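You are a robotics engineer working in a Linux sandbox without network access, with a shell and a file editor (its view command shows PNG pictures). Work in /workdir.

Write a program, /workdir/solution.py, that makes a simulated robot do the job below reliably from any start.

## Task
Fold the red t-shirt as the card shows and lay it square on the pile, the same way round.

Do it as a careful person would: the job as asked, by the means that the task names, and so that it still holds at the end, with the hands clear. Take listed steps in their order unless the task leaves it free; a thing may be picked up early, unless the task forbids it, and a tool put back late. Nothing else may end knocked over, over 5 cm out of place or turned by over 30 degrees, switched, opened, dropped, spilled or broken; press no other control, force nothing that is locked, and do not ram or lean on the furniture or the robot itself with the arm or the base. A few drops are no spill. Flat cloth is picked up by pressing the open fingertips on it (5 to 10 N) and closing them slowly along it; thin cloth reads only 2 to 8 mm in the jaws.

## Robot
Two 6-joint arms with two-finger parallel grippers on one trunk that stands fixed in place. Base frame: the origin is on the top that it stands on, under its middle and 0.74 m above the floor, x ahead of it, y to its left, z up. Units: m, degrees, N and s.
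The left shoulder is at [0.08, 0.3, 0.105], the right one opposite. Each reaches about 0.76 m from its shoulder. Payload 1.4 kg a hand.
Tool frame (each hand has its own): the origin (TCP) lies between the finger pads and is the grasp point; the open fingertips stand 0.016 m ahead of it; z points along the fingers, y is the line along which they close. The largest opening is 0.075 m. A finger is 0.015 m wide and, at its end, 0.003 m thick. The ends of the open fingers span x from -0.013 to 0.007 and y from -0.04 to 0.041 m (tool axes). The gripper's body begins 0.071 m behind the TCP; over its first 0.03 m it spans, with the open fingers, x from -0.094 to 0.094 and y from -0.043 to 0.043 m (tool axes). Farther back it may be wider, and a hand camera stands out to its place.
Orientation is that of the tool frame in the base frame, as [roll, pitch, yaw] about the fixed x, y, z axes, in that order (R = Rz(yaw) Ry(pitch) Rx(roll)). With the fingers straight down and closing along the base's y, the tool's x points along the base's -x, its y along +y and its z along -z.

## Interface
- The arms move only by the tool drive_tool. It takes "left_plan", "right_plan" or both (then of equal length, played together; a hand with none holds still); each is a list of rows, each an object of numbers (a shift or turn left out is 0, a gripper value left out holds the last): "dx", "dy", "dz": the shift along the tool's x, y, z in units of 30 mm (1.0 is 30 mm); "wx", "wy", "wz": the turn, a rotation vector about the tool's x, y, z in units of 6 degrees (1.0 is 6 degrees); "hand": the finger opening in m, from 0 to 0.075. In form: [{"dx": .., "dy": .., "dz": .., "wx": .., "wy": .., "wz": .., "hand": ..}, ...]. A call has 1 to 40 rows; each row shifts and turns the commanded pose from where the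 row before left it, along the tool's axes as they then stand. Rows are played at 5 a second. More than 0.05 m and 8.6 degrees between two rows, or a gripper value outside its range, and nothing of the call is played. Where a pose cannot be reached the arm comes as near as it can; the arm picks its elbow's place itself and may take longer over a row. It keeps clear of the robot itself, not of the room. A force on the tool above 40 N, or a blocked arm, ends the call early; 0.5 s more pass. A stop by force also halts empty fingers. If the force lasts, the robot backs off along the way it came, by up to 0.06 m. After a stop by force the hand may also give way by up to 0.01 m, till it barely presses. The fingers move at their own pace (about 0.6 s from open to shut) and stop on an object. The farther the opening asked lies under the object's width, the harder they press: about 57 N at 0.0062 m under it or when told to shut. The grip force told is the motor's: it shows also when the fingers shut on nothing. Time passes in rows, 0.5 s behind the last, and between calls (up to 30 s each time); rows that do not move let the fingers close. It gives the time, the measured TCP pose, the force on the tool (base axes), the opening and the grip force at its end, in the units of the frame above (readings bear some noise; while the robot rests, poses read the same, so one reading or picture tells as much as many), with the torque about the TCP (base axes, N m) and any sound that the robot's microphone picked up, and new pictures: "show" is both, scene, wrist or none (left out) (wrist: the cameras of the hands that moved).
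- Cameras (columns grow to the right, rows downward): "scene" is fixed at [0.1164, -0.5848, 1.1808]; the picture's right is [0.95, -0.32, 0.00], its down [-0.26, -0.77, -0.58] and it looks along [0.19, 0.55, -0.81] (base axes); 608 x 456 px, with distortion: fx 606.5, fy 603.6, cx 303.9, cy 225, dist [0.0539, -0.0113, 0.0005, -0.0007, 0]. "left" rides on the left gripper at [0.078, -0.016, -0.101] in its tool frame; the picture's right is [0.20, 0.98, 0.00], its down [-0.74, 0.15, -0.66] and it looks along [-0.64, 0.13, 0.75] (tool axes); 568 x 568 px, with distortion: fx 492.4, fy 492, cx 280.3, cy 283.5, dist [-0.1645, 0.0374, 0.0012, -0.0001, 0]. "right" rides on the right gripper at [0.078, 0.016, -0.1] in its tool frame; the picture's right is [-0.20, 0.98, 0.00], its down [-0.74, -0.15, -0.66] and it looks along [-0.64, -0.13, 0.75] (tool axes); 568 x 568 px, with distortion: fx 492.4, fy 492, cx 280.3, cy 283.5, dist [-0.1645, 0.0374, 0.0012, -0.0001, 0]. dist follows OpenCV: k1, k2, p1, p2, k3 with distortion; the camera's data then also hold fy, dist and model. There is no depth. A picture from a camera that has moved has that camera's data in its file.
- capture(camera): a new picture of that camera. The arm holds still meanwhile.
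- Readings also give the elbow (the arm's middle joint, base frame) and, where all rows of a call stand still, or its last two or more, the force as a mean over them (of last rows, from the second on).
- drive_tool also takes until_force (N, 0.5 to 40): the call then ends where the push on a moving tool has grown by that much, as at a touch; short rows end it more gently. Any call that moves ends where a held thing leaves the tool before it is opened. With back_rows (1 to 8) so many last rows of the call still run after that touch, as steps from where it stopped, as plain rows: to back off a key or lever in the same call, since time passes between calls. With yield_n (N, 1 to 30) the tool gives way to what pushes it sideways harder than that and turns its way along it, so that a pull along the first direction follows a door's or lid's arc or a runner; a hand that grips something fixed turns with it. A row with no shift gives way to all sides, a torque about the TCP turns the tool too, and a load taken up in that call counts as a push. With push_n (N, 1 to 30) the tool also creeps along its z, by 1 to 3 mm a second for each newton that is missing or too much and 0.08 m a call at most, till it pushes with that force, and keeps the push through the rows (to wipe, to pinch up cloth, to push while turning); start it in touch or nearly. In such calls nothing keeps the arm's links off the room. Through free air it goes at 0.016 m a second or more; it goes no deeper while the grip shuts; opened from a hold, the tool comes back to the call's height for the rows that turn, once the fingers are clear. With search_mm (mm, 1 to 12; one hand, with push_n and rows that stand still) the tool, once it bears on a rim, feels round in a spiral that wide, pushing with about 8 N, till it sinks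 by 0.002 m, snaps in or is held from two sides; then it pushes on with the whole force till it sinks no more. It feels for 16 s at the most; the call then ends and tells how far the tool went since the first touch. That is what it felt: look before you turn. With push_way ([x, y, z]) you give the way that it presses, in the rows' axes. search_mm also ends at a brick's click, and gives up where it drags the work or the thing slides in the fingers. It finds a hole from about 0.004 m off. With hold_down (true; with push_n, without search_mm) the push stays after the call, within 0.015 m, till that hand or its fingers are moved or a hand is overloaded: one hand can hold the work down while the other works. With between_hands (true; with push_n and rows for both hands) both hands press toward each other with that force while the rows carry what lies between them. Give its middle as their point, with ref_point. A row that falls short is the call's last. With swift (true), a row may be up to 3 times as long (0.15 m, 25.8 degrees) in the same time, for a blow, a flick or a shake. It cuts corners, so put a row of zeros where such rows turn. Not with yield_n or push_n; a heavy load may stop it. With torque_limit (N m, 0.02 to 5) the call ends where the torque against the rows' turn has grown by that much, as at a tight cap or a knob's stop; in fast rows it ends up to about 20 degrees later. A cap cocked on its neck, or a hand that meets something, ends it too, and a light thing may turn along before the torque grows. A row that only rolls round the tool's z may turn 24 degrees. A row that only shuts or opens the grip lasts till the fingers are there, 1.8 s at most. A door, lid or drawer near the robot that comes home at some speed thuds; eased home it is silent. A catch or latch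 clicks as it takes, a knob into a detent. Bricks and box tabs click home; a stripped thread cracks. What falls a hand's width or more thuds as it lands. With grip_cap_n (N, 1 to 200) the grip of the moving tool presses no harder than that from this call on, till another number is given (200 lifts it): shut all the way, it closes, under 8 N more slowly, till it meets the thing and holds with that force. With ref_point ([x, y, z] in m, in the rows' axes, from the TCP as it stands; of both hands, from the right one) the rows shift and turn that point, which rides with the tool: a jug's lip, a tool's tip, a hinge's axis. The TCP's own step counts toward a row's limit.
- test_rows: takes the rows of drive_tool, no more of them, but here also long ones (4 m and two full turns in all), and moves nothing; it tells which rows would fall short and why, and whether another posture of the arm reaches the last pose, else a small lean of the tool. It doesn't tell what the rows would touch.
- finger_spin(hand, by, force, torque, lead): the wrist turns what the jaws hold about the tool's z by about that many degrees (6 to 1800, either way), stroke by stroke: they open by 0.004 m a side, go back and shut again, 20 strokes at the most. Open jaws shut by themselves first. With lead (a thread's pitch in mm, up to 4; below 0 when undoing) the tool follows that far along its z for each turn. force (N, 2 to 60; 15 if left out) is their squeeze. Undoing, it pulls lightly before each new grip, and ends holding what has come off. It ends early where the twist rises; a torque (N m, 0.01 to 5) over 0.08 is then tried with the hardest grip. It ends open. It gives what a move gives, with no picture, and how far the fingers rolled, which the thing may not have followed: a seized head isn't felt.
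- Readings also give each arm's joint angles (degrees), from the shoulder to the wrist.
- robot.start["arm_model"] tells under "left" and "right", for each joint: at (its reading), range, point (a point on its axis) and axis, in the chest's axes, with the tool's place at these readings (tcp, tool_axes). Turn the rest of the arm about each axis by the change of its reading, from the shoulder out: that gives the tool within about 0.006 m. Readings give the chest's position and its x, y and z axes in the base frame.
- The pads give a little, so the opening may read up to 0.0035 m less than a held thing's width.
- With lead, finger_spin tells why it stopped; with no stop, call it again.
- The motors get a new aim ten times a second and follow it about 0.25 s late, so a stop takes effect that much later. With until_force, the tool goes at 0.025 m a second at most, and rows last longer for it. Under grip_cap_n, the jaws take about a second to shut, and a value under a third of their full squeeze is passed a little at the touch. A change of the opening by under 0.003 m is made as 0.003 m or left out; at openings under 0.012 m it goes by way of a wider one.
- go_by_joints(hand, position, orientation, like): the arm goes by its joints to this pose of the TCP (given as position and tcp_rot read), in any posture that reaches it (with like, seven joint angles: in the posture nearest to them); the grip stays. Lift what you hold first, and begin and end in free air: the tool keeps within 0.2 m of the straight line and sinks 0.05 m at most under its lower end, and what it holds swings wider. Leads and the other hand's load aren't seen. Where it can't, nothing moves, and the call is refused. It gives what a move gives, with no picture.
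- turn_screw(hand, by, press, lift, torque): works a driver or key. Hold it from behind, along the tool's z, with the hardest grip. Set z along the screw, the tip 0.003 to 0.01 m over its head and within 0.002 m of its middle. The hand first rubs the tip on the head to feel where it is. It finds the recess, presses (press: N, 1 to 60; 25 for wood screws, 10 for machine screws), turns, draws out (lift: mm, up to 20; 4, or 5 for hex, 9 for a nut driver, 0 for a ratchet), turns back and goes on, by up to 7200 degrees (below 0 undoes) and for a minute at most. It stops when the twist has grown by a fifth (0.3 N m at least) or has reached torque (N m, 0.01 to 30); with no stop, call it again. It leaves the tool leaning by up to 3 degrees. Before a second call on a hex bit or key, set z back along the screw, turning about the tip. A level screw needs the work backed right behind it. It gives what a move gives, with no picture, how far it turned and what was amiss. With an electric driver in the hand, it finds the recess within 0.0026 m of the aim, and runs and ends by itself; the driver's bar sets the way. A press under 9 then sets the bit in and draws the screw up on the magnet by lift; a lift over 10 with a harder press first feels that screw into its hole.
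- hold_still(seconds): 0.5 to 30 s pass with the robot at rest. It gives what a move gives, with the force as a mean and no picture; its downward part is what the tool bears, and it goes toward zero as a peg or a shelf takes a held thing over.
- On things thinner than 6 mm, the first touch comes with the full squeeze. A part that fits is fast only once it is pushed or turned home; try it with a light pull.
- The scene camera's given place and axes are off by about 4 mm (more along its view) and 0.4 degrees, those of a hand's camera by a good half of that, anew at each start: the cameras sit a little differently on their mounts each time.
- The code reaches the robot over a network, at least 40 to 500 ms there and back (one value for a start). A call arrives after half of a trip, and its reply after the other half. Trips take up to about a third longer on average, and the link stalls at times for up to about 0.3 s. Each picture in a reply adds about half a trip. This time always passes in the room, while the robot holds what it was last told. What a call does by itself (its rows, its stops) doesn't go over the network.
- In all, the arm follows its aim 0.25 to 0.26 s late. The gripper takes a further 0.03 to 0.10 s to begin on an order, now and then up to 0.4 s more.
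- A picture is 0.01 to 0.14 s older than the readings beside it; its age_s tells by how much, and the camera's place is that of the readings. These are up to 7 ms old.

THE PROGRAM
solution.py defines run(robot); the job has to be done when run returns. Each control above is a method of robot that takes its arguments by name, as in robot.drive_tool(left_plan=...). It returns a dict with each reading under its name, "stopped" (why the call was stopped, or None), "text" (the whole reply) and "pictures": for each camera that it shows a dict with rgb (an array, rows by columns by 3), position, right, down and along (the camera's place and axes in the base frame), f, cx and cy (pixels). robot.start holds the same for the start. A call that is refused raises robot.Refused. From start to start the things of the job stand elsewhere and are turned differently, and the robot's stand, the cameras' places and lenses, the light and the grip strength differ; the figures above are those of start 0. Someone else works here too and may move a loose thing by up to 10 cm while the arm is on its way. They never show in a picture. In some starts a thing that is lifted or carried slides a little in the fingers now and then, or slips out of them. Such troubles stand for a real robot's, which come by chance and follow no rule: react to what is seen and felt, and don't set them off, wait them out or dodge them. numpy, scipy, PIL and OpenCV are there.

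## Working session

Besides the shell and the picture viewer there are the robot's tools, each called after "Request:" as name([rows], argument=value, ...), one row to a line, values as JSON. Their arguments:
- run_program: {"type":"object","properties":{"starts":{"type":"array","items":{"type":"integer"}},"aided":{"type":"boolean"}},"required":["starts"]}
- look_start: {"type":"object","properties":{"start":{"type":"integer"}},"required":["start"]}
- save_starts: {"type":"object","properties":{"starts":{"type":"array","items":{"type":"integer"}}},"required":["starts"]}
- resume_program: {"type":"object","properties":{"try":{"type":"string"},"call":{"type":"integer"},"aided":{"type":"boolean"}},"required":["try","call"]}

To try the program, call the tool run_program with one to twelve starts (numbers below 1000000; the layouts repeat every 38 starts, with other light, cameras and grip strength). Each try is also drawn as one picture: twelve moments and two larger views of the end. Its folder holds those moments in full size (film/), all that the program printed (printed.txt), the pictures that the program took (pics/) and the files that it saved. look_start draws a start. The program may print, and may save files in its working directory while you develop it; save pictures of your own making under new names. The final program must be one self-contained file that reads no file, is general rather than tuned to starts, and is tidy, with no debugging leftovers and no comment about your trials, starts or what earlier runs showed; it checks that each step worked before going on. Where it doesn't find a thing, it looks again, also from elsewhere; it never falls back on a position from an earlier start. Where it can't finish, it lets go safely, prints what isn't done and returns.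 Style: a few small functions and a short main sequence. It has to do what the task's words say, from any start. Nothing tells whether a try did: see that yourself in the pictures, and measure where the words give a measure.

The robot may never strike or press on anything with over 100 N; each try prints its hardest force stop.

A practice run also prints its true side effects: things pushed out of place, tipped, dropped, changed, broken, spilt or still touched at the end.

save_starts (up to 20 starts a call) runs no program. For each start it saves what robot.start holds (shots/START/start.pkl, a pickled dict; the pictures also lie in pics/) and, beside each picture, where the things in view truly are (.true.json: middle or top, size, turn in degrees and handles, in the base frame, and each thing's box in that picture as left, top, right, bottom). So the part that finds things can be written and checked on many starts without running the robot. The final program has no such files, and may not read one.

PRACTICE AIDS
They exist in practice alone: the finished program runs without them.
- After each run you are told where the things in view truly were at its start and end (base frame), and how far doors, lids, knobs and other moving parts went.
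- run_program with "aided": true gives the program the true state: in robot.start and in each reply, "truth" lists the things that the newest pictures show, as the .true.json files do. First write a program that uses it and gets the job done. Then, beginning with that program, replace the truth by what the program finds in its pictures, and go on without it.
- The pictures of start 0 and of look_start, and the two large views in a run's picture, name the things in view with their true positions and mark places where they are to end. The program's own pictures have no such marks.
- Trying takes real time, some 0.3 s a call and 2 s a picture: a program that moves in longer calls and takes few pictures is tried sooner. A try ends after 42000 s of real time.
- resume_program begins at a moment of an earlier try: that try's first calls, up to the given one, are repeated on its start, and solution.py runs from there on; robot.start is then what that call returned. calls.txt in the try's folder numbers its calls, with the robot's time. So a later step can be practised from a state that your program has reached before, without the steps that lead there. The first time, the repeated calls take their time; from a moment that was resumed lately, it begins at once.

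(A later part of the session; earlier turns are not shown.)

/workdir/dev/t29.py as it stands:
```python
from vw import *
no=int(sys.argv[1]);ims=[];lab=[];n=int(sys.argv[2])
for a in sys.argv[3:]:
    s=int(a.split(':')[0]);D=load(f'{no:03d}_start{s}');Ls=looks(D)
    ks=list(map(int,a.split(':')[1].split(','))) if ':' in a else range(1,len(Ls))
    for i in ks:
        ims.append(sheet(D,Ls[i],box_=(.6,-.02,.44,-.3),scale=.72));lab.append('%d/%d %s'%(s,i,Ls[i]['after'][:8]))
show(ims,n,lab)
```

```bash
cd /workdir/runs; for s in 134 151 130; do echo == $s; grep -E "half_frame|flat_frame|shows_print|FAILED|tighten" 035_start$s/notes.txt | cut -c1-200; done; cd /workdir/dev; python t29.py 35 7 130 134 151
```

```text
== 134
#58 tighten<hang_and_lay<lay_by_corners t=175 real=31 rows=1 l[584, 221, 395] e[4, 0, -5] F[0, 0, -1] o0.0030 r[488, 60, 389] e[1, 1, -11] F[-1, -1, -2] o0.0030
#59 tighten<hang_and_lay<lay_by_corners t=176 real=19 rows=1 l[587, 229, 397] e[3, 1, -3] F[-4, 0, -4] o0.0030 r[482, 53, 393] e[0, 0, -7] F[5, 3, 4] o0.0030
#60 tighten<hang_and_lay<lay_by_corners t=177 real=22 rows=1 l[590, 236, 396] e[3, 2, -4] F[0, 0, -1] o0.0030 r[478, 45, 392] e[-1, 0, -8] F[2, 3, 3] o0.0030
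#61 tighten<hang_and_lay<lay_by_corners t=178 real=22 rows=1 l[593, 242, 394] e[2, 2, -6] F[-5, -1, -5] o0.0030 r[475, 40, 392] e[0, 0, -8] F[2, 3, 3] o0.0030
#62 tighten<hang_and_lay<lay_by_corners t=179 real=24 rows=1 l[596, 249, 395] e[1, 2, -5] F[-4, -1, -2] o0.0030 r[471, 33, 392] e[-1, 0, -8] F[3, 3, 3] o0.0030
#63 tighten<hang_and_lay<lay_by_corners t=180 real=25 rows=1 l[601, 255, 393] e[2, 2, -7] F[-5, -1, -6] o0.0030 r[467, 26, 393] e[-1, -1, -7] F[4, 3, 3] o0.0030
#64 tighten<hang_and_lay<lay_by_corners t=182 real=25 rows=1 l[604, 262, 395] e[2, 3, -5] F[-6, 0, -7] o0.0030 r[464, 20, 393] e[0, 0, -7] F[4, 2, 3] o0.0030
#65 tighten<hang_and_lay<lay_by_corners t=183 real=23 rows=1 l[608, 269, 395] e[1, 3, -5] F[-5, -1, -5] o0.0030 r[460, 13, 393] e[-1, -1, -7] F[3, 2, 2] o0.0030
#66 tighten<hang_and_lay<lay_by_corners t=184 real=21 rows=1 l[612, 275, 395] e[2, 3, -5] F[-5, 0, -7] o0.0030 r[456, 9, 393] e[0, 2, -7] F[3, 3, 3] o0.0030
#67 tighten<hang_and_lay<lay_by_corners t=185 real=24 rows=1 l[618, 283, 387] e[5, 3, -13] F[2, -1, 2] o0.0030 r[452, 1, 393] e[-1, 0, -7] F[2, 1, 3] o0.0030
#68 tighten<hang_and_lay<lay_by_corners t=186 real=21 rows=1 l[618, 289, 398] e[0, 3, -2] F[-4, -1, -6] o0.0030 r[450, -6, 395] e[0, 0, -5] F[4, 3, 5] o0.0030
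#69 tighten<hang_and_lay<lay_by_corners t=187 real=19 rows=1 l[624, 295, 389] e[3, 3, -11] F[1, -1, 2] o0.0030 r[446, -12, 395] e[0, 1, -5] F[3, 1, 2] o0.0030
#70 tighten<hang_and_lay<lay_by_corners t=189 real=20 rows=1 l[627, 302, 387] e[2, 3, -13] F[-4, 0, -5] o0.0030 r[441, -19, 394] e[-1, 0, -6] F[-1, 1, -1] o0.0030
#71 tighten<hang_and_lay<lay_by_corners t=190 real=20 rows=1 l[628, 306, 392] e[0, 1, -8] F[-6, -1, -6] o0.0030 r[437, -25, 393] e[-1, 0, -7] F[1, 2, 1] o0.0030
#72 tighten<hang_and_lay<lay_by_corners t=191 real=19 rows=1 l[636, 314, 388] e[3, 2, -12] F[4, 0, 4] o0.0030 r[432, -31, 394] e[-2, 1, -6] F[-1, 0, -2] o0.0030
#73 tighten<hang_and_lay<lay_by_corners t=192 real=19 rows=1 l[636, 318, 390] e[0, 0, -10] F[-4, -2, -4] o0.0030 r[430, -37, 397] e[-1, 1, -3] F[2, 1, 2] o0.0030
#74 tighten<hang_and_lay<lay_by_corners t=193 real=18 rows=1 l[638, 320, 395] e[-2, -4, -5] F[-5, -3, -3] o0.0030 r[427, -43, 393] e[0, 2, -7] F[1, 2, 0] o0.0030
#75 tighten<hang_and_lay<lay_by_corners t=194 real=19 rows=1 l[642, 323, 395] e[-2, -8, -5] F[-5, -2, -2] o0.0030 r[422, -48, 394] e[-1, 3, -6] F[3, 2, 2] o0.0030
#76 tighten<hang_and_lay<lay_by_corners t=196 real=16 rows=1 l[645, 324, 391] e[-2, -14, -9] F[2, -1, 2] o0.0030 r[419, -53, 392] e[0, 5, -8] F[3, 4, 2] o0.0030
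#77 tighten<hang_and_lay<lay_by_corners t=197 real=16 rows=1 l[651, 323, 386] e[-1, -22, -14] F[-6, -4, -4] o0.0030 r[416, -59, 394] e[1, 6, -6] F[3, 4, 1] o0.0030
#78 tighten<hang_and_lay<lay_by_corners t=198 real=18 rows=1 l[648, 322, 403] e[-7, -29, 3] F[-7, -5, -4] o0.0030 r[414, -64, 392] e[2, 7, -8] F[5, 6, 2] o0.0030
    tighten<hang_and_lay 0.452
#98 tighten<hang_and_lay<lay_by_hem t=261 real=24 rows=1 l[377, 331, 472] e[0, -1, -6] F[2, -3, 4] o0.0032 r[544, 121, 472] e[1, 3, -6] F[-1, 0, -1] o0.0022
#99 tighten<hang_and_lay<lay_by_hem t=262 real=17 rows=1 l[375, 336, 474] e[2, -3, -4] F[2, -2, 4] o0.0032 r[549, 118, 467] e[2, 7, -11] F[-2, 0, -1] o0.0022
#100 tighten<hang_and_lay<lay_by_hem t=263 real=17 rows=1 l[371, 340, 473] e[3, -5, -5] F[2, -2, 3] o0.0032 r[553, 116, 464] e[1, 10, -14] F[2, 4, 2] o0.0022
#101 tighten<hang_and_lay<lay_by_hem t=264 real=16 rows=1 l[369, 343, 471] e[6, -8, -7] F[1, -3, 1] o0.0032 r[553, 116, 464] e[-3, 16, -14] F[1, 3, 1] o0.0022
    tighten<hang_and_lay 0.292
    fit<flat_frame [0.176, 0.006, 40.802] 0.191
    flat_frame<spread_out [0.464, 0.255, 40.802] -0.381
#119 tighten<hang_and_lay<lay_over t=316 real=21 rows=1 l[595, 195, 360] e[0, 0, -5] F[-6, 0, -5] o0.0030 r[487, -63, 359] e[-1, 0, -6] F[4, 4, 5] o0.0043
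#120 tighten<hang_and_lay<lay_over t=318 real=15 rows=1 l[598, 201, 359] e[1, 0, -6] F[-1, -1, 0] o0.0030 r[485, -70, 362] e[0, 0, -3] F[3, 1, 3] o0.0043
#121 tighten<hang_and_lay<lay_over t=319 real=16 rows=1 l[600, 208, 358] e[0, 0, -7] F[-4, -1, -5] o0.0030 r[483, -77, 361] e[1, 0, -4] F[2, 3, 2] o0.0043
#122 tighten<hang_and_lay<lay_over t=320 real=17 rows=1 l[601, 212, 359] e[-2, -3, -6] F[-4, -1, -3] o0.0030 r[479, -82, 362] e[0, 2, -4] F[4, 3, 4] o0.0043
#123 tighten<hang_and_lay<lay_over t=321 real=17 rows=1 l[603, 215, 360] e[-3, -8, -5] F[-4, -2, -4] o0.0030 r[475, -85, 362] e[-1, 6, -3] F[3, 3, 2] o0.0043
#124 tighten<hang_and_lay<lay_over t=322 real=18 rows=1 l[604, 217, 360] e[-4, -12, -5] F[-7, -2, -6] o0.0030 r[473, -90, 362] e[0, 8, -3] F[3, 4, 3] o0.0043
    tighten<hang_and_lay 0.334
    shows_print<turn_flat_shirt False 0
    fit<half_frame [0.34, 0.369, 66.449] 0.317
    fit<half_frame [0.348, 0.39, 66.449] 0.116
    fit<half_frame [0.351, 0.361, 63.129] 0.095
    half_frame<fold_sides side 1 off 0.01 even False [0.134, 0.137, 0.141, 0.143, 0.146, 0.146, 0.193]
#144 tighten<hang_and_lay<lay_over t=376 real=30 rows=1 l[602, 216, 357] e[-2, -3, -8] F[-6, -1, -5] o0.0025 r[479, -85, 356] e[2, 3, -9] F[2, 2, 2] o0.0032
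#145 tighten<hang_and_lay<lay_over t=377 real=27 rows=1 l[605, 220, 360] e[-3, -7, -5] F[-5, -2, -4] o0.0025 r[471, -91, 358] e[-4, 4, -7] F[4, 4, 3] o0.0032
#146 tighten<hang_and_lay<lay_over t=378 real=19 rows=1 l[605, 221, 361] e[-5, -13, -4] F[-1, -2, -1] o0.0025 r[468, -95, 357] e[-4, 7, -8] F[3, 4, 3] o0.0032
    tighten<hang_and_lay 0.344
    fit<half_frame [0.336, 0.359, 65.677] 0.323
    fit<half_frame [0.346, 0.385, 66.157] 0.041
    fit<half_frame [0.327, 0.365, 67.317] 0.041
    half_frame<fold_sides side 1 off -0.007 even False [0.122, 0.13, 0.133, 0.135, 0.137, 0.138, 0.181]
    shows_print<fold_sides False 0
#166 tighten<hang_and_lay<lay_over t=437 real=22 rows=1 l[605, 215, 358] e[1, -3, -7] F[-5, -1, -4] o0.0027 r[478, -85, 358] e[0, 2, -7] F[3, 1, 3] o0.0037
#167 tighten<hang_and_lay<lay_over t=439 real=21 rows=1 l[607, 219, 360] e[0, -6, -5] F[-6, -1, -6] o0.0027 r[471, -88, 359] e[-4, 6, -6] F[1, 2, -1] o0.0037
#168 tighten<hang_and_lay<lay_over t=440 real=13 rows=1 l[606, 219, 358] e[-4, -13, -7] F[-6, -3, -5] o0.0027 r[469, -93, 357] e[-3, 8, -8] F[2, 3, 2] o0.0037
    tighten<hang_and_lay 0.341
    fit<half_frame [0.339, 0.373, 65.567] 0.284
    fit<half_frame [0.341, 0.379, 66.247] 0.06
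    fit<half_frame [0.327, 0.365, 65.047] 0.077
    half_frame<fold_sides side 1 off -0.005 even True [0.131, 0.129, 0.131, 0.132, 0.133, 0.134, 0.134]
#188 tighten<hang_and_lay<lay_over t=498 real=25 rows=1 l[606, 221, 358] e[0, -4, -7] F[0, -1, 0] o0.0030 r[478, -93, 359] e[3, 0, -6] F[6, 2, 4] o0.0045
#189 tighten<hang_and_lay<lay_over t=499 real=19 rows=1 l[609, 226, 360] e[-1, -6, -5] F[-3, -2, -4] o0.0030 r[473, -97, 361] e[1, 4, -4] F[6, 3, 4] o0.0045
#190 tighten<hang_and_lay<lay_over t=500 real=17 rows=1 l[609, 227, 358] e[-4, -12, -7] F[-4, -3, -3] o0.0030 r[471, -102, 363] e[2, 6, -2] F[4, 3, 3] o0.0045
    tighten<hang_and_lay 0.356
    fit<half_frame [0.336, 0.375, 67.545] 0.351
    fit<half_frame [0.337, 0.377, 67.745] 0.05
    fit<half_frame [0.339, 0.365, 65.345] 0.049
    half_frame<fold_sides side 1 off 0.004 even False [0.114, 0.122, 0.127, 0.131, 0.133, 0.134, 0.168]
    shows_print<fold_sides False 0
#210 tighten<hang_and_lay<lay_over t=558 real=19 rows=1 l[607, 222, 360] e[0, -3, -5] F[0, -1, 2] o0.0030 r[478, -92, 357] e[3, 1, -8] F[4, 2, 3] o0.0027
#211 tighten<hang_and_lay<lay_over t=559 real=15 rows=1 l[608, 224, 360] e[-2, -8, -5] F[-3, -2, -2] o0.0030 r[470, -96, 361] e[-2, 4, -4] F[3, 2, 3] o0.0027
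#212 tighten<hang_and_lay<lay_over t=560 real=18 rows=1 l[610, 225, 362] e[-3, -14, -3] F[-4, -3, -3] o0.0030 r[468, -101, 360] e[-1, 6, -5] F[4, 4, 2] o0.0027
    tighten<hang_and_lay 0.356
    fit<half_frame [0.341, 0.382, 67.459] 0.281
    fit<half_frame [0.342, 0.385, 67.859] 0.067
    fit<half_frame [0.343, 0.365, 66.339] 0.094
    half_frame<fold_sides side 1 off 0.006 even True [0.134, 0.13, 0.132, 0.134, 0.136, 0.138, 0.154]
#232 tighten<hang_and_lay<lay_over t=618 real=23 rows=1 l[606, 220, 358] e[0, -4, -7] F[-2, -2, -1] o0.0030 r[476, -90, 360] e[1, 2, -5] F[5, 2, 5] o0.0043
#233 tighten<hang_and_lay<lay_over t=619 real=17 rows=1 l[607, 222, 360] e[-2, -9, -5] F[-3, -2, -2] o0.0030 r[471, -95, 362] e[-2, 4, -3] F[4, 2, 2] o0.0043
#234 tighten<hang_and_lay<lay_over t=620 real=19 rows=1 l[608, 223, 359] e[-5, -14, -6] F[-1, -2, 2] o0.0030 r[469, -100, 362] e[0, 6, -3] F[4, 3, 3] o0.0043
    tighten<hang_and_lay 0.352
== 151
#60 tighten<hang_and_lay<lay_by_corners t=172 real=21 rows=1 l[567, 87, 395] e[0, -2, -5] F[0, -1, 0] o0.0040 r[471, -79, 394] e[1, -1, -6] F[1, 1, 2] o0.0026
#61 tighten<hang_and_lay<lay_by_corners t=173 real=17 rows=1 l[572, 94, 394] e[1, -1, -6] F[-4, 2, -4] o0.0040 r[465, -87, 396] e[-1, -2, -4] F[1, 1, 1] o0.0026
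#62 tighten<hang_and_lay<lay_by_corners t=174 real=20 rows=1 l[576, 100, 393] e[1, -1, -7] F[-6, 2, -6] o0.0040 r[461, -93, 395] e[-1, -1, -5] F[2, 2, 4] o0.0026
#63 tighten<hang_and_lay<lay_by_corners t=175 real=20 rows=1 l[580, 106, 396] e[2, -2, -4] F[-3, 1, -2] o0.0040 r[457, -99, 395] e[-1, -1, -5] F[2, 3, 5] o0.0026
#64 tighten<hang_and_lay<lay_by_corners t=176 real=19 rows=1 l[583, 114, 396] e[1, -1, -4] F[-3, 1, -3] o0.0040 r[454, -106, 395] e[-1, -1, -5] F[1, 3, 4] o0.0026
#65 tighten<hang_and_lay<lay_by_corners t=177 real=22 rows=1 l[586, 120, 395] e[1, -1, -5] F[-6, 1, -6] o0.0040 r[450, -112, 395] e[-1, -1, -5] F[2, 2, 4] o0.0026
#66 tighten<hang_and_lay<lay_by_corners t=178 real=22 rows=1 l[590, 126, 394] e[1, -1, -6] F[-2, 0, -2] o0.0040 r[446, -119, 396] e[-1, -1, -4] F[2, 3, 4] o0.0026
#67 tighten<hang_and_lay<lay_by_corners t=179 real=17 rows=1 l[594, 133, 393] e[1, -1, -7] F[-4, 1, -3] o0.0040 r[442, -125, 395] e[-2, -1, -5] F[0, 1, 0] o0.0026
#68 tighten<hang_and_lay<lay_by_corners t=180 real=17 rows=1 l[597, 140, 393] e[0, -1, -7] F[-4, 1, -4] o0.0040 r[439, -131, 397] e[-1, 0, -3] F[2, 2, 2] o0.0026
#69 tighten<hang_and_lay<lay_by_corners t=181 real=15 rows=1 l[603, 146, 395] e[2, -2, -5] F[-3, 1, -4] o0.0040 r[435, -137, 397] e[-1, 0, -3] F[2, 1, 2] o0.0026
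#70 tighten<hang_and_lay<lay_by_corners t=182 real=13 rows=1 l[606, 152, 395] e[2, -2, -5] F[-4, 0, -5] o0.0040 r[432, -143, 397] e[0, 1, -3] F[1, 2, 2] o0.0026
#71 tighten<hang_and_lay<lay_by_corners t=183 real=18 rows=1 l[608, 159, 395] e[0, -2, -5] F[0, 0, 1] o0.0040 r[427, -150, 395] e[-1, 0, -5] F[-1, 0, -2] o0.0026
#72 tighten<hang_and_lay<lay_by_corners t=184 real=16 rows=1 l[611, 165, 394] e[0, -2, -6] F[-4, 0, -4] o0.0040 r[425, -156, 399] e[0, 1, -1] F[1, 2, 2] o0.0026
#73 tighten<hang_and_lay<lay_by_corners t=185 real=16 rows=1 l[616, 171, 394] e[0, -2, -6] F[1, -2, 1] o0.0040 r[420, -162, 397] e[-1, 1, -3] F[1, 2, 3] o0.0026
#74 tighten<hang_and_lay<lay_by_corners t=186 real=16 rows=1 l[617, 178, 399] e[-2, -2, -1] F[-5, 0, -6] o0.0040 r[416, -169, 397] e[-1, 1, -3] F[2, 3, 4] o0.0026
#75 tighten<hang_and_lay<lay_by_corners t=187 real=17 rows=1 l[623, 182, 397] e[0, -4, -3] F[-4, 0, -4] o0.0040 r[412, -174, 397] e[-2, 2, -3] F[1, 2, 3] o0.0026
#76 tighten<hang_and_lay<lay_by_corners t=188 real=17 rows=1 l[626, 185, 395] e[0, -8, -5] F[2, -2, 2] o0.0040 r[408, -180, 397] e[-1, 3, -3] F[1, 3, 2] o0.0026
#77 tighten<hang_and_lay<lay_by_corners t=190 real=17 rows=1 l[630, 189, 388] e[-1, -10, -12] F[3, -3, 3] o0.0040 r[405, -183, 397] e[-1, 6, -3] F[2, 2, 2] o0.0026
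#78 tighten<hang_and_lay<lay_by_corners t=190 real=15 rows=1 l[631, 190, 390] e[-3, -16, -10] F[-6, -2, -6] o0.0040 r[401, -188, 398] e[-1, 8, -2] F[2, 4, 2] o0.0026
#79 tighten<hang_and_lay<lay_by_corners t=192 real=14 rows=1 l[634, 190, 395] e[-4, -22, -5] F[-7, -2, -5] o0.0040 r[399, -191, 398] e[1, 11, -2] F[3, 4, 0] o0.0026
    tighten<hang_and_lay 0.447
#99 tighten<hang_and_lay<lay_by_hem t=253 real=15 rows=1 l[419, 313, 480] e[-2, -2, 2] F[2, -2, 4] o0.0028 r[561, 81, 468] e[2, 6, -10] F[4, 4, 3] o0.0026
#100 tighten<hang_and_lay<lay_by_hem t=254 real=12 rows=1 l[416, 318, 475] e[-1, -4, -3] F[1, -1, -2] o0.0028 r[562, 79, 468] e[-1, 11, -10] F[2, 4, 3] o0.0026
#101 tighten<hang_and_lay<lay_by_hem t=255 real=12 rows=1 l[414, 322, 475] e[1, -6, -3] F[2, -2, 2] o0.0028 r[562, 76, 470] e[-4, 14, -8] F[4, 6, 4] o0.0026
    tighten<hang_and_lay 0.287
    fit<flat_frame [0.117, -0.001, 30.454] 0.067
    flat_frame<spread_out [0.479, 0.212, 30.454] -0.42
#121 tighten<hang_and_lay<lay_over t=310 real=19 rows=1 l[626, 112, 357] e[-1, -1, -8] F[-4, 0, -1] o0.0028 r[464, -172, 359] e[3, 2, -6] F[1, 1, -1] o0.0040
#122 tighten<hang_and_lay<lay_over t=311 real=15 rows=1 l[629, 115, 359] e[-1, -4, -6] F[-1, -2, 0] o0.0028 r[457, -178, 363] e[-1, 3, -2] F[2, 2, 2] o0.0040
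#123 tighten<hang_and_lay<lay_over t=312 real=20 rows=1 l[632, 116, 359] e[-2, -9, -6] F[-7, 0, -6] o0.0028 r[453, -181, 361] e[-1, 6, -4] F[3, 2, 2] o0.0040
#124 tighten<hang_and_lay<lay_over t=314 real=18 rows=1 l[633, 117, 360] e[-5, -15, -5] F[-7, -2, -4] o0.0028 r[450, -185, 362] e[0, 8, -3] F[4, 4, 3] o0.0040
    tighten<hang_and_lay 0.353
    shows_print<turn_flat_shirt False 0
    fit<half_frame [0.389, 0.305, 60.235] 0.207
    fit<half_frame [0.39, 0.308, 60.035] 0.048
    fit<half_frame [0.402, 0.284, 58.835] 0.07
    half_frame<fold_sides side 1 off 0.016 even True [0.137, 0.139, 0.141, 0.143, 0.144, 0.147, 0.15]
#142 tighten<hang_and_lay<lay_over t=357 real=13 rows=1 l[630, 114, 357] e[-1, -5, -8] F[-6, 1, -6] o0.0024 r[459, -178, 358] e[2, 2, -7] F[1, 1, -1] o0.0032
#143 tighten<hang_and_lay<lay_over t=358 real=13 rows=1 l[631, 115, 360] e[-3, -10, -6] F[0, -1, 0] o0.0024 r[453, -181, 359] e[-1, 6, -6] F[4, 4, 5] o0.0032
#144 tighten<hang_and_lay<lay_over t=359 real=13 rows=1 l[634, 117, 360] e[-4, -15, -5] F[-8, -1, -5] o0.0024 r[449, -184, 360] e[-1, 9, -5] F[3, 4, 2] o0.0032
    tighten<hang_and_lay 0.353
    fit<half_frame [0.388, 0.294, 57.105] 0.225
    fit<half_frame [0.39, 0.3, 57.585] 0.036
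    fit<half_frame [0.394, 0.278, 55.465] 0.084
    half_frame<fold_sides side 1 off 0.01 even False [0.129, 0.132, 0.134, 0.137, 0.14, 0.142, 0.185]
    shows_print<fold_sides False 0
#162 tighten<hang_and_lay<lay_over t=407 real=18 rows=1 l[631, 113, 359] e[1, -4, -6] F[1, -1, 2] o0.0028 r[458, -177, 358] e[0, 2, -7] F[4, 2, 4] o0.0028
#163 tighten<hang_and_lay<lay_over t=408 real=16 rows=1 l[632, 115, 360] e[-1, -9, -5] F[-4, -2, -2] o0.0028 r[454, -180, 360] e[-1, 6, -5] F[2, 3, 2] o0.0028
#164 tighten<hang_and_lay<lay_over t=409 real=15 rows=1 l[632, 115, 360] e[-4, -16, -5] F[-5, -1, -3] o0.0028 r[451, -182, 358] e[0, 9, -7] F[3, 4, 4] o0.0028
    tighten<hang_and_lay 0.348
    fit<half_frame [0.388, 0.307, 60.048] 0.199
    fit<half_frame [0.389, 0.307, 59.448] 0.026
    fit<half_frame [0.397, 0.286, 58.568] 0.11
    half_frame<fold_sides side 1 off 0.012 even True [0.14, 0.14, 0.142, 0.143, 0.144, 0.144, 0.143]
#182 tighten<hang_and_lay<lay_over t=457 real=20 rows=1 l[630, 113, 358] e[0, -4, -7] F[-6, 1, -5] o0.0028 r[457, -178, 356] e[-2, 0, -9] F[2, 3, 4] o0.0032
#183 tighten<hang_and_lay<lay_over t=458 real=11 rows=1 l[632, 117, 358] e[-1, -6, -7] F[-5, -1, -4] o0.0028 r[454, -181, 357] e[-1, 5, -8] F[5, 1, 4] o0.0032
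#184 tighten<hang_and_lay<lay_over t=459 real=11 rows=1 l[632, 117, 359] e[-4, -13, -6] F[-5, -1, -2] o0.0028 r[449, -184, 359] e[-2, 8, -6] F[2, 3, 0] o0.0032
    tighten<hang_and_lay 0.352
    fit<half_frame [0.381, 0.288, 56.787] 0.326
    fit<half_frame [0.391, 0.313, 58.107] 0.063
    fit<half_frame [0.389, 0.279, 55.107] 0.12
    half_frame<fold_sides side 1 off 0.012 even False [0.127, 0.131, 0.135, 0.138, 0.142, 0.143, 0.192]
    shows_print<fold_sides False 0
#204 tighten<hang_and_lay<lay_over t=508 real=18 rows=1 l[629, 110, 357] e[0, -6, -8] F[-5, 0, -4] o0.0030 r[458, -175, 357] e[-2, 2, -8] F[2, 2, 4] o0.0030
#205 tighten<hang_and_lay<lay_over t=509 real=16 rows=1 l[631, 113, 357] e[-1, -9, -8] F[-7, 0, -5] o0.0030 r[454, -177, 358] e[-2, 6, -7] F[4, 4, 4] o0.0030
#206 tighten<hang_and_lay<lay_over t=510 real=16 rows=1 l[632, 113, 359] e[-3, -15, -6] F[-1, -3, 1] o0.0030 r[451, -181, 358] e[-1, 9, -7] F[3, 4, 3] o0.0030
    tighten<hang_and_lay 0.345
    fit<half_frame [0.386, 0.304, 60.093] 0.291
    fit<half_frame [0.389, 0.306, 59.493] 0.059
    fit<half_frame [0.394, 0.281, 60.413] 0.125
    half_frame<fold_sides side 1 off 0.012 even True [0.149, 0.147, 0.146, 0.145, 0.146, 0.146, 0.145]
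#224 tighten<hang_and_lay<lay_over t=553 real=22 rows=1 l[631, 114, 358] e[0, -5, -7] F[-6, 1, -4] o0.0030 r[455, -178, 358] e[-2, 2, -7] F[0, 1, 0] o0.0034
#225 tighten<hang_and_lay<lay_over t=554 real=17 rows=1 l[633, 116, 359] e[-1, -9, -6] F[-4, -2, -3] o0.0030 r[452, -180, 359] e[-2, 6, -6] F[2, 2, 2] o0.0034
#226 tighten<hang_and_lay<lay_over t=555 real=17 rows=1 l[634, 116, 358] e[-4, -15, -7] F[-5, -2, -4] o0.0030 r[449, -184, 359] e[-1, 9, -6] F[3, 4, 3] o0.0034
    tighten<hang_and_lay 0.353
== 130
#56 tighten<hang_and_lay<lay_by_corners t=152 real=28 rows=1 l[522, 157, 395] e[3, -1, -5] F[-1, -1, -1] o0.0035 r[469, -34, 393] e[1, 0, -7] F[4, 5, 4] o0.0035
#57 tighten<hang_and_lay<lay_by_corners t=153 real=26 rows=1 l[524, 165, 395] e[3, 0, -5] F[0, 0, -2] o0.0035 r[466, -42, 394] e[0, -1, -6] F[2, 5, 5] o0.0035
#58 tighten<hang_and_lay<lay_by_corners t=154 real=26 rows=1 l[526, 171, 398] e[4, -2, -2] F[-3, 0, -5] o0.0035 r[463, -48, 393] e[0, 0, -7] F[2, 4, 2] o0.0035
#59 tighten<hang_and_lay<lay_by_corners t=155 real=34 rows=1 l[528, 177, 397] e[3, -3, -3] F[2, -2, 4] o0.0035 r[461, -55, 393] e[0, 0, -7] F[3, 4, 2] o0.0035
#60 tighten<hang_and_lay<lay_by_corners t=156 real=29 rows=1 l[529, 182, 398] e[2, -4, -2] F[0, -1, 0] o0.0035 r[460, -62, 393] e[0, 1, -7] F[2, 5, 3] o0.0035
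#61 tighten<hang_and_lay<lay_by_corners t=157 real=28 rows=1 l[529, 188, 397] e[0, -6, -3] F[0, -2, 0] o0.0035 r[458, -66, 392] e[0, 4, -8] F[4, 6, 5] o0.0035
#62 tighten<hang_and_lay<lay_by_corners t=158 real=22 rows=1 l[530, 194, 395] e[-1, -7, -5] F[-4, -2, -6] o0.0035 r[458, -71, 393] e[2, 6, -7] F[2, 4, 2] o0.0035
#63 tighten<hang_and_lay<lay_by_corners t=159 real=23 rows=1 l[530, 198, 396] e[-2, -11, -4] F[-2, -2, -1] o0.0035 r[456, -74, 393] e[2, 10, -7] F[4, 5, 4] o0.0035
#64 tighten<hang_and_lay<lay_by_corners t=160 real=21 rows=1 l[530, 200, 395] e[-5, -16, -4] F[-1, -3, 0] o0.0038 r[454, -79, 393] e[2, 13, -7] F[2, 5, 3] o0.0035
    tighten<hang_and_lay 0.289
#84 tighten<hang_and_lay<lay_by_corners t=222 real=17 rows=1 l[516, 149, 398] e[-1, -1, -2] F[-4, -2, -5] o0.0028 r[471, -25, 393] e[1, 1, -7] F[4, 4, 5] o0.0046
#85 tighten<hang_and_lay<lay_by_corners t=223 real=17 rows=1 l[515, 152, 399] e[-3, -5, -1] F[-2, -1, -2] o0.0028 r[466, -27, 396] e[-2, 6, -4] F[4, 4, 6] o0.0046
#86 tighten<hang_and_lay<lay_by_corners t=224 real=16 rows=1 l[514, 156, 398] e[-7, -9, -2] F[-3, -4, -4] o0.0028 r[464, -30, 395] e[-2, 11, -5] F[4, 6, 4] o0.0046
#87 tighten<hang_and_lay<lay_by_corners t=225 real=15 rows=1 l[514, 159, 399] e[-9, -12, -1] F[-5, -5, -6] o0.0028 r[460, -32, 397] e[-3, 16, -3] F[1, 5, 2] o0.0046
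    tighten<hang_and_lay 0.198
#105 tighten<hang_and_lay<lay_by_corners t=280 real=19 rows=1 l[533, 211, 391] e[0, 2, -9] F[-4, 0, -6] o0.0042 r[456, -85, 392] e[2, 0, -8] F[3, 2, 3] o0.0042
#106 tighten<hang_and_lay<lay_by_corners t=281 real=19 rows=1 l[534, 218, 391] e[-1, 2, -9] F[-1, -1, 0] o0.0042 r[451, -94, 394] e[-1, -1, -6] F[4, 2, 5] o0.0042
#107 tighten<hang_and_lay<lay_by_corners t=282 real=17 rows=1 l[534, 225, 390] e[-2, 1, -10] F[-1, 0, -3] o0.0042 r[448, -101, 393] e[-2, -1, -7] F[2, 1, 5] o0.0042
#108 tighten<hang_and_lay<lay_by_corners t=282 real=16 rows=1 l[536, 231, 390] e[-3, 0, -10] F[-2, 0, -3] o0.0042 r[449, -108, 395] e[1, -1, -5] F[3, 1, 3] o0.0042
#109 tighten<hang_and_lay<lay_by_corners t=283 real=15 rows=1 l[538, 238, 388] e[-2, 0, -12] F[-3, -1, -2] o0.0042 r[446, -114, 395] e[0, 0, -5] F[-1, 1, -2] o0.0042
#110 tighten<hang_and_lay<lay_by_corners t=284 real=14 rows=1 l[540, 245, 386] e[-2, 0, -14] F[-3, -1, -2] o0.0042 r[444, -122, 395] e[0, -1, -5] F[3, 2, 4] o0.0042
#111 tighten<hang_and_lay<lay_by_corners t=285 real=15 rows=1 l[544, 251, 390] e[-1, -1, -10] F[-4, -1, -6] o0.0042 r[441, -128, 394] e[-1, 1, -6] F[2, 2, 2] o0.0042
#112 tighten<hang_and_lay<lay_by_corners t=286 real=13 rows=1 l[546, 256, 391] e[-1, -4, -9] F[-1, -2, -2] o0.0042 r[439, -134, 394] e[-1, 2, -6] F[3, 2, 4] o0.0042
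#113 tighten<hang_and_lay<lay_by_corners t=287 real=17 rows=1 l[548, 261, 392] e[0, -6, -8] F[-3, -2, -5] o0.0042 r[438, -139, 396] e[-1, 4, -4] F[3, 3, 5] o0.0042
#114 tighten<hang_and_lay<lay_by_corners t=288 real=22 rows=1 l[548, 266, 392] e[-2, -8, -7] F[-3, -2, -4] o0.0042 r[435, -144, 395] e[-1, 6, -5] F[2, 2, 3] o0.0042
#115 tighten<hang_and_lay<lay_by_corners t=289 real=28 rows=1 l[549, 268, 393] e[-3, -13, -7] F[-4, -3, -4] o0.0042 r[434, -149, 398] e[0, 8, -2] F[4, 3, 4] o0.0042
#116 tighten<hang_and_lay<lay_by_corners t=290 real=23 rows=1 l[551, 271, 393] e[-3, -18, -7] F[-3, -4, -2] o0.0042 r[431, -155, 399] e[-1, 10, -1] F[3, 4, 3] o0.0042
    tighten<hang_and_lay 0.442
#136 tighten<hang_and_lay<lay_by_corners t=344 real=19 rows=1 l[557, 280, 395] e[6, 2, -5] F[-1, -1, -1] o0.0035 r[437, -152, 394] e[2, 1, -6] F[2, 4, 5] o0.0046
#137 tighten<hang_and_lay<lay_by_corners t=345 real=15 rows=1 l[556, 285, 396] e[3, 0, -4] F[-1, -1, -1] o0.0035 r[435, -159, 395] e[1, 2, -5] F[3, 4, 4] o0.0046
#138 tighten<hang_and_lay<lay_by_corners t=346 real=15 rows=1 l[558, 291, 393] e[3, -1, -7] F[-3, 0, -4] o0.0035 r[432, -165, 396] e[1, 3, -4] F[2, 4, 4] o0.0046
#139 tighten<hang_and_lay<lay_by_corners t=347 real=14 rows=1 l[557, 297, 393] e[0, -3, -7] F[-2, -1, -3] o0.0035 r[431, -171, 397] e[2, 5, -3] F[2, 3, 2] o0.0046
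#140 tighten<hang_and_lay<lay_by_corners t=348 real=16 rows=1 l[558, 301, 391] e[-1, -5, -9] F[-4, -3, -4] o0.0035 r[429, -176, 395] e[2, 6, -5] F[2, 3, 3] o0.0046
#141 tighten<hang_and_lay<lay_by_corners t=349 real=14 rows=1 l[559, 307, 392] e[-2, -7, -8] F[-3, -2, -5] o0.0035 r[427, -181, 395] e[1, 8, -5] F[2, 3, 3] o0.0046
#142 tighten<hang_and_lay<lay_by_corners t=350 real=14 rows=1 l[560, 311, 392] e[-3, -11, -8] F[-3, -3, -4] o0.0035 r[426, -185, 396] e[2, 12, -4] F[3, 4, 2] o0.0046
    tighten<hang_and_lay 0.514
#162 tighten<hang_and_lay<lay_by_corners t=402 real=18 rows=1 l[553, 283, 392] e[1, 1, -8] F[-2, 0, -2] o0.0028 r[434, -158, 393] e[-1, 0, -7] F[0, 1, 0] o0.0028
#163 tighten<hang_and_lay<lay_by_corners t=403 real=16 rows=1 l[555, 289, 392] e[1, 0, -8] F[-3, 0, -2] o0.0028 r[432, -165, 396] e[0, 1, -4] F[2, 2, 3] o0.0028
#164 tighten<hang_and_lay<lay_by_corners t=404 real=14 rows=1 l[557, 293, 394] e[1, -3, -6] F[-3, -2, -4] o0.0028 r[431, -169, 396] e[1, 3, -4] F[3, 3, 3] o0.0028
#165 tighten<hang_and_lay<lay_by_corners t=405 real=18 rows=1 l[558, 296, 392] e[0, -8, -8] F[-2, -2, -2] o0.0028 r[430, -174, 396] e[1, 6, -4] F[4, 4, 6] o0.0028
#166 tighten<hang_and_lay<lay_by_corners t=406 real=19 rows=1 l[559, 300, 393] e[-1, -11, -7] F[-5, -3, -6] o0.0028 r[429, -178, 396] e[2, 9, -4] F[1, 4, 3] o0.0028
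#167 tighten<hang_and_lay<lay_by_corners t=407 real=18 rows=1 l[562, 302, 395] e[0, -16, -5] F[-3, -3, -4] o0.0028 r[429, -181, 396] e[4, 13, -4] F[2, 5, 3] o0.0028
    tighten<hang_and_lay 0.501
#187 tighten<hang_and_lay<lay_by_hem t=458 real=13 rows=1 l[394, 301, 477] e[3, 1, -1] F[2, 0, 1] o0.0032 r[532, 64, 466] e[3, 4, -12] F[-2, 1, 0] o0.0028
#188 tighten<hang_and_lay<lay_by_hem t=458 real=12 rows=1 l[389, 305, 473] e[2, -1, -5] F[1, 0, 1] o0.0032 r[535, 61, 466] e[2, 7, -12] F[2, 3, 2] o0.0028
#189 tighten<hang_and_lay<lay_by_hem t=459 real=12 rows=1 l[387, 309, 472] e[3, -4, -6] F[2, -3, 2] o0.0032 r[536, 60, 465] e[-1, 13, -13] F[1, 3, 0] o0.0028
    tighten<hang_and_lay 0.29
    fit<flat_frame [0.141, 0.013, 31.627] 0.174
    flat_frame<spread_out [0.459, 0.209, 31.627] -0.373
#207 tighten<hang_and_lay<lay_over t=510 real=20 rows=1 l[602, 146, 359] e[4, 1, -6] F[-2, -1, -2] o0.0032 r[485, -132, 357] e[2, 2, -8] F[3, 3, 2] o0.0038
#208 tighten<hang_and_lay<lay_over t=511 real=15 rows=1 l[604, 151, 359] e[2, -1, -6] F[-6, 1, -4] o0.0032 r[481, -137, 362] e[1, 3, -3] F[2, 2, 3] o0.0038
#209 tighten<hang_and_lay<lay_over t=512 real=14 rows=1 l[605, 152, 357] e[1, -7, -8] F[-5, 0, -3] o0.0032 r[479, -141, 360] e[2, 6, -5] F[1, 2, 0] o0.0038
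#210 tighten<hang_and_lay<lay_over t=513 real=16 rows=1 l[605, 155, 358] e[-2, -11, -7] F[-3, -2, -2] o0.0032 r[477, -144, 361] e[3, 11, -4] F[5, 5, 5] o0.0038
    tighten<hang_and_lay 0.325
    shows_print<turn_flat_shirt False 0
    fit<half_frame [0.33, 0.297, 68.206] 0.402
    fit<half_frame [0.348, 0.334, 67.606] 0.121
    fit<half_frame [0.362, 0.274, 61.886] 0.166
    half_frame<fold_sides side 1 off 0.025 even False [0.133, 0.138, 0.14, 0.141, 0.141, 0.139, 0.176]
    fit<half_frame [0.329, 0.298, 68.372] 0.405
    fit<half_frame [0.349, 0.334, 67.492] 0.142
    fit<half_frame [0.358, 0.276, 62.692] 0.179
    half_frame<fold_sides side 1 off 0.022 even False [0.132, 0.138, 0.141, 0.14, 0.141, 0.139, 0.176]
    fit<half_frame [0.33, 0.298, 68.39] 0.402
    fit<half_frame [0.348, 0.335, 67.51] 0.12
    fit<half_frame [0.317, 0.303, 67.79] 0.184
    half_frame<fold_sides side 1 off -0.011 even False [0.134, 0.139, 0.141, 0.141, 0.141, 0.14, 0.177]
    fit<half_frame [0.33, 0.298, 68.354] 0.409
    fit<half_frame [0.346, 0.329, 67.554] 0.156
    fit<half_frame [0.356, 0.277, 63.034] 0.179
    half_frame<fold_sides side 1 off 0.021 even True [0.128, 0.138, 0.141, 0.141, 0.141, 0.14, 0.138]
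    fit<half_frame [0.331, 0.297, 68.178] 0.4
    fit<half_frame [0.347, 0.332, 67.778] 0.133
    fit<half_frame [0.365, 0.271, 61.498] 0.167
    half_frame<fold_sides side 1 off 0.028 even False [0.13, 0.136, 0.14, 0.14, 0.14, 0.139, 0.177]
```

View /workdir/tmp/t.png

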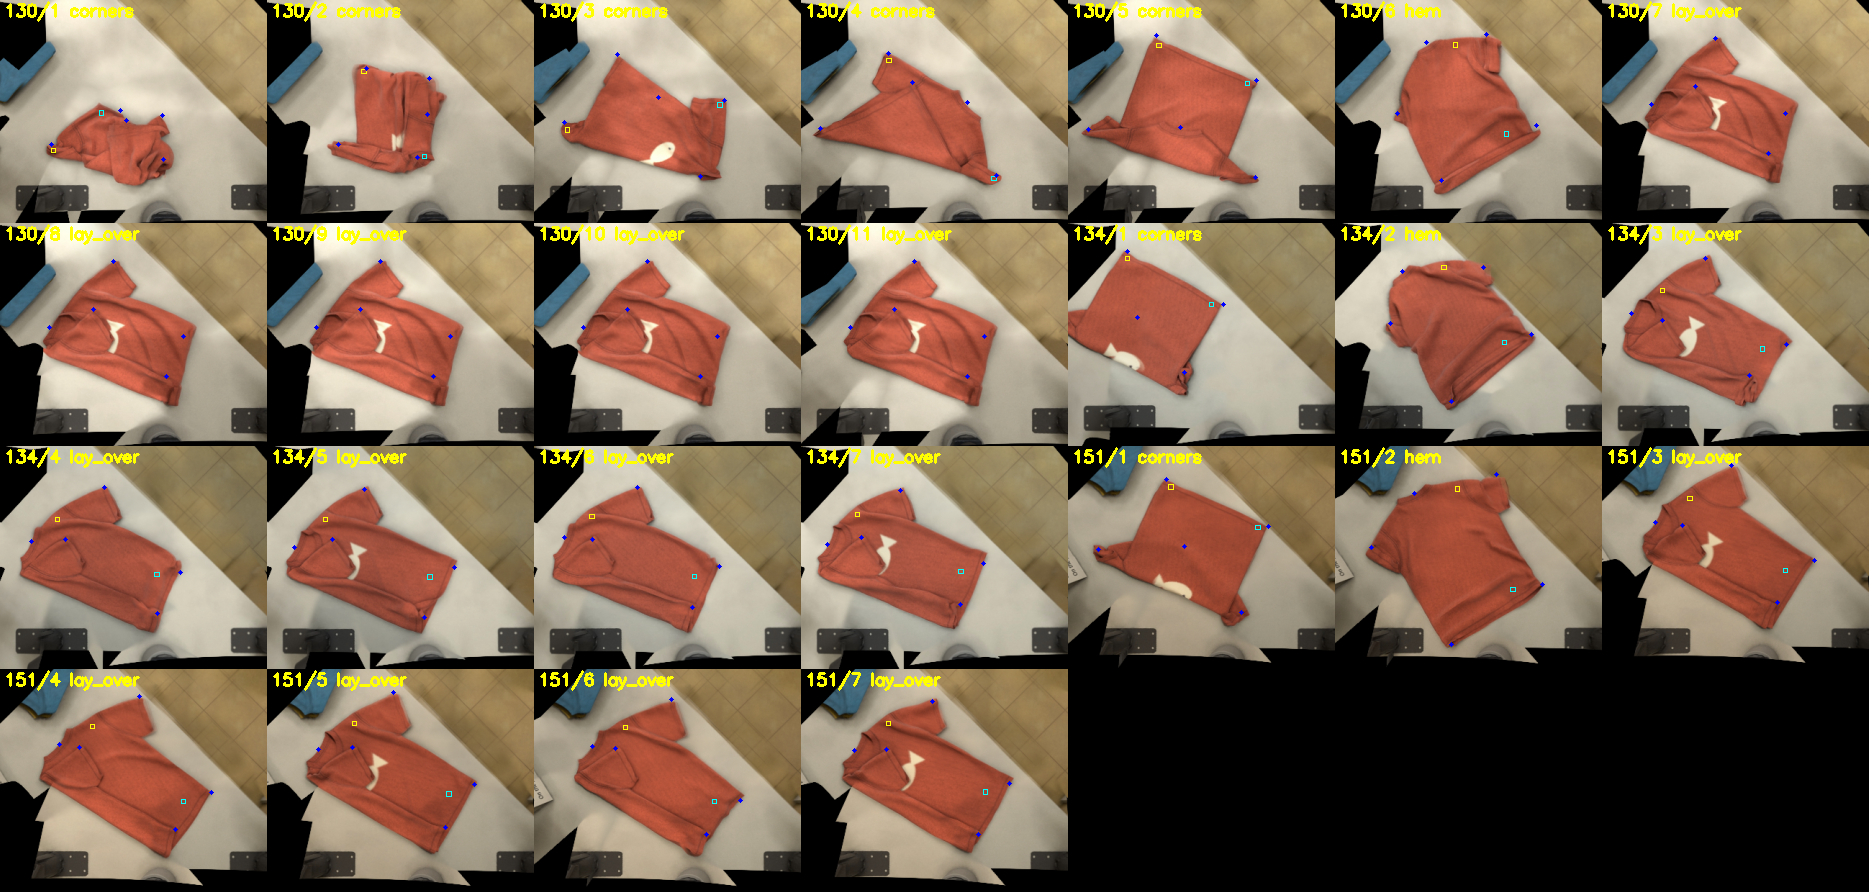

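```bash
cd /workdir/runs; tail -12 035_start121/notes.txt | cut -c1-190; cat 035_start121/printed.txt | cut -c1-200 | tail -5; echo; grep -v "^#" 035_start133/notes.txt | cut -c1-150 | grep -v strayed | tail -42; cd /workdir/dev; python t29.py 35 7 133 125 142
```

```text
#56 tour<wide_views<find t=138 real=2 rows=4 r[372, -115, 321] e[5, 4, 2] F[-3, 0, -4] o0.0751
#57 tour<wide_views<find t=139 real=1 rows=3S r[244, -102, 345] e[-1, 1, 4] F[1, -3, 2] o0.0751
#58 tour<wide_views<find t=141 real=2 rows=4S r[366, -70, 236] e[1, 0, -1] F[0, 0, 0] o0.0751
#59 tour<wide_views<find t=143 real=2 rows=4S r[290, -125, 400] e[-6, 0, 1] F[-1, 2, -4] o0.0751
#60 tour<wide_views<find t=145 real=2 rows=6S r[334, -250, 188] e[-1, -2, -5] F[-1, 0, 1] o0.0751
#61 tour<wide_views<find t=147 real=2 rows=4S r[311, -365, 295] e[-2, 2, 3] F[0, 0, -1] o0.0751
#62 tour<wide_views<find t=148 real=1 rows=2S r[319, -324, 321] e[5, 1, -3] F[-1, -1, -2] o0.0751
#63 tour<wide_views<find t=150 real=1 rows=3S r[279, -425, 356] e[-3, 0, -4] F[1, 1, -3] o0.0751
#64 tour<wide_views<find t=152 real=1 rows=4S r[318, -302, 258] e[2, 5, -5] F[1, 0, 2] o0.0751
#65 park<tour<wide_views t=154 real=1 rows=6S r[237, -298, 198] e[-4, 2, -2] F[1, 1, 3] o0.0751
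#66 put_down<run t=156 real=1 rows=2 l[239, 301, 199] e[1, 2, 1] F[1, 1, 2] o0.0400 r[237, -299, 198] e[-4, 2, -2] F[1, 2, 2] o0.0400
#67 park<put_down<run t=157 real=1 rows=1 l[239, 301, 199] e[0, 2, 1] F[0, 0, 2] o0.0751 r[237, -299, 198] e[-4, 2, -2] F[1, 0, 2] o0.0751
Letting go: a shirt was not found
Not done: the shirt does not lie neatly folded on the pile.

    fit<pile_frame [0.491, 0.33, 161.253] 0.227
    fit<pile_frame [0.491, 0.33, 161.253] 0.227
    pile_frame<find_pile [0.491, 0.33, 161.253]
    strip_place<explore 36.593 [0.34, 0.27, 67.5]
    strip_place<explore 81.929 [0.1, 0.015, -157.5]
    fit<spread_out [0.146, 0.19, -15.648] 0.582
    path pinch [0, 2, 0, 1, 1, 0, 0, 0, 0, 1, 2, 7, 3] spins [0, 195] cpu 47 rss 517
    tighten<hang_and_lay 0.434
    fit<spread_out [0.305, 0.126, 179.121] 0.312
    path pinch [0, 6, 1, 1, 1, 1, 0, 0, 0, 1, 3, 8, 3] spins [-15, 225] cpu 54 rss 517
    tighten<hang_and_lay 0.422
    fit<spread_out [0.335, 0.118, 163.99] 0.302
    path pinch [0, 0, 0, 1, 1, 0, 0, 0, 0, 0, 2, 6, 3] spins [15, 195] cpu 59 rss 517
    tighten<hang_and_lay 0.337
    fit<spread_out [0.13, 0.095, -31.33] 0.333
    path pinch [0, 1, 0, 1, 1, 0, 0, 0, 0, 0, 2, 7, 3] spins [0, 195] cpu 64 rss 517
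    tighten<hang_and_lay 0.235
    fit<spread_out [0.23, 0.019, 71.741] 0.286
    path pinch [0, 8, 0, 1, 1, 0, 0, 0, 0, 1, 3, 7, 3] spins [0, 150] cpu 68 rss 517
    tighten<hang_and_lay 0.389
    fit<spread_out [0.176, 0.136, -33.361] 0.347
    path pinch [1, 43, 1, 1, 1, 1, 0, 0, 1, 0, 0, 1, 1] spins [0, 135] cpu 72 rss 517
    tighten<hang_and_lay 0.424
    fit<spread_out [0.202, 0.068, -19.523] 0.226
    path pinch [0, 1, 0, 1, 1, 1, 0, 2, 0, 1, 2, 1, 0] spins [195, 15] cpu 78 rss 517
    tighten<hang_and_lay 0.266
    fit<flat_frame [0.116, -0.003, 18.865] 0.259
    flat_frame<spread_out None
    fit<spread_out [0.117, -0.005, 18.969] 0.226
    path pinch [0, 2, 3, 1, 1, 1, 0, 1, 0, 0, 0, 1, 0] spins [195, 0] cpu 84 rss 517
    tighten<hang_and_lay 0.264
    fit<flat_frame [0.182, -0.033, 32.276] 0.372
    flat_frame<spread_out None
    fit<spread_out [0.168, -0.01, 32.788] 0.266
    path pinch [0, 0, 0, 1, 1, 0, 0, 0, 0, 1, 2, 7, 3] spins [15, 195] cpu 88 rss 517
    tighten<hang_and_lay 0.452
    fit<spread_out [0.166, 0.148, -30.657] 0.31
    path pinch [2, 2, 0, 1, 1, 1, 0, 0, 0, 1, 3, 7, 3] spins [0, 225] cpu 92 rss 517
    tighten<hang_and_lay 0.433
```

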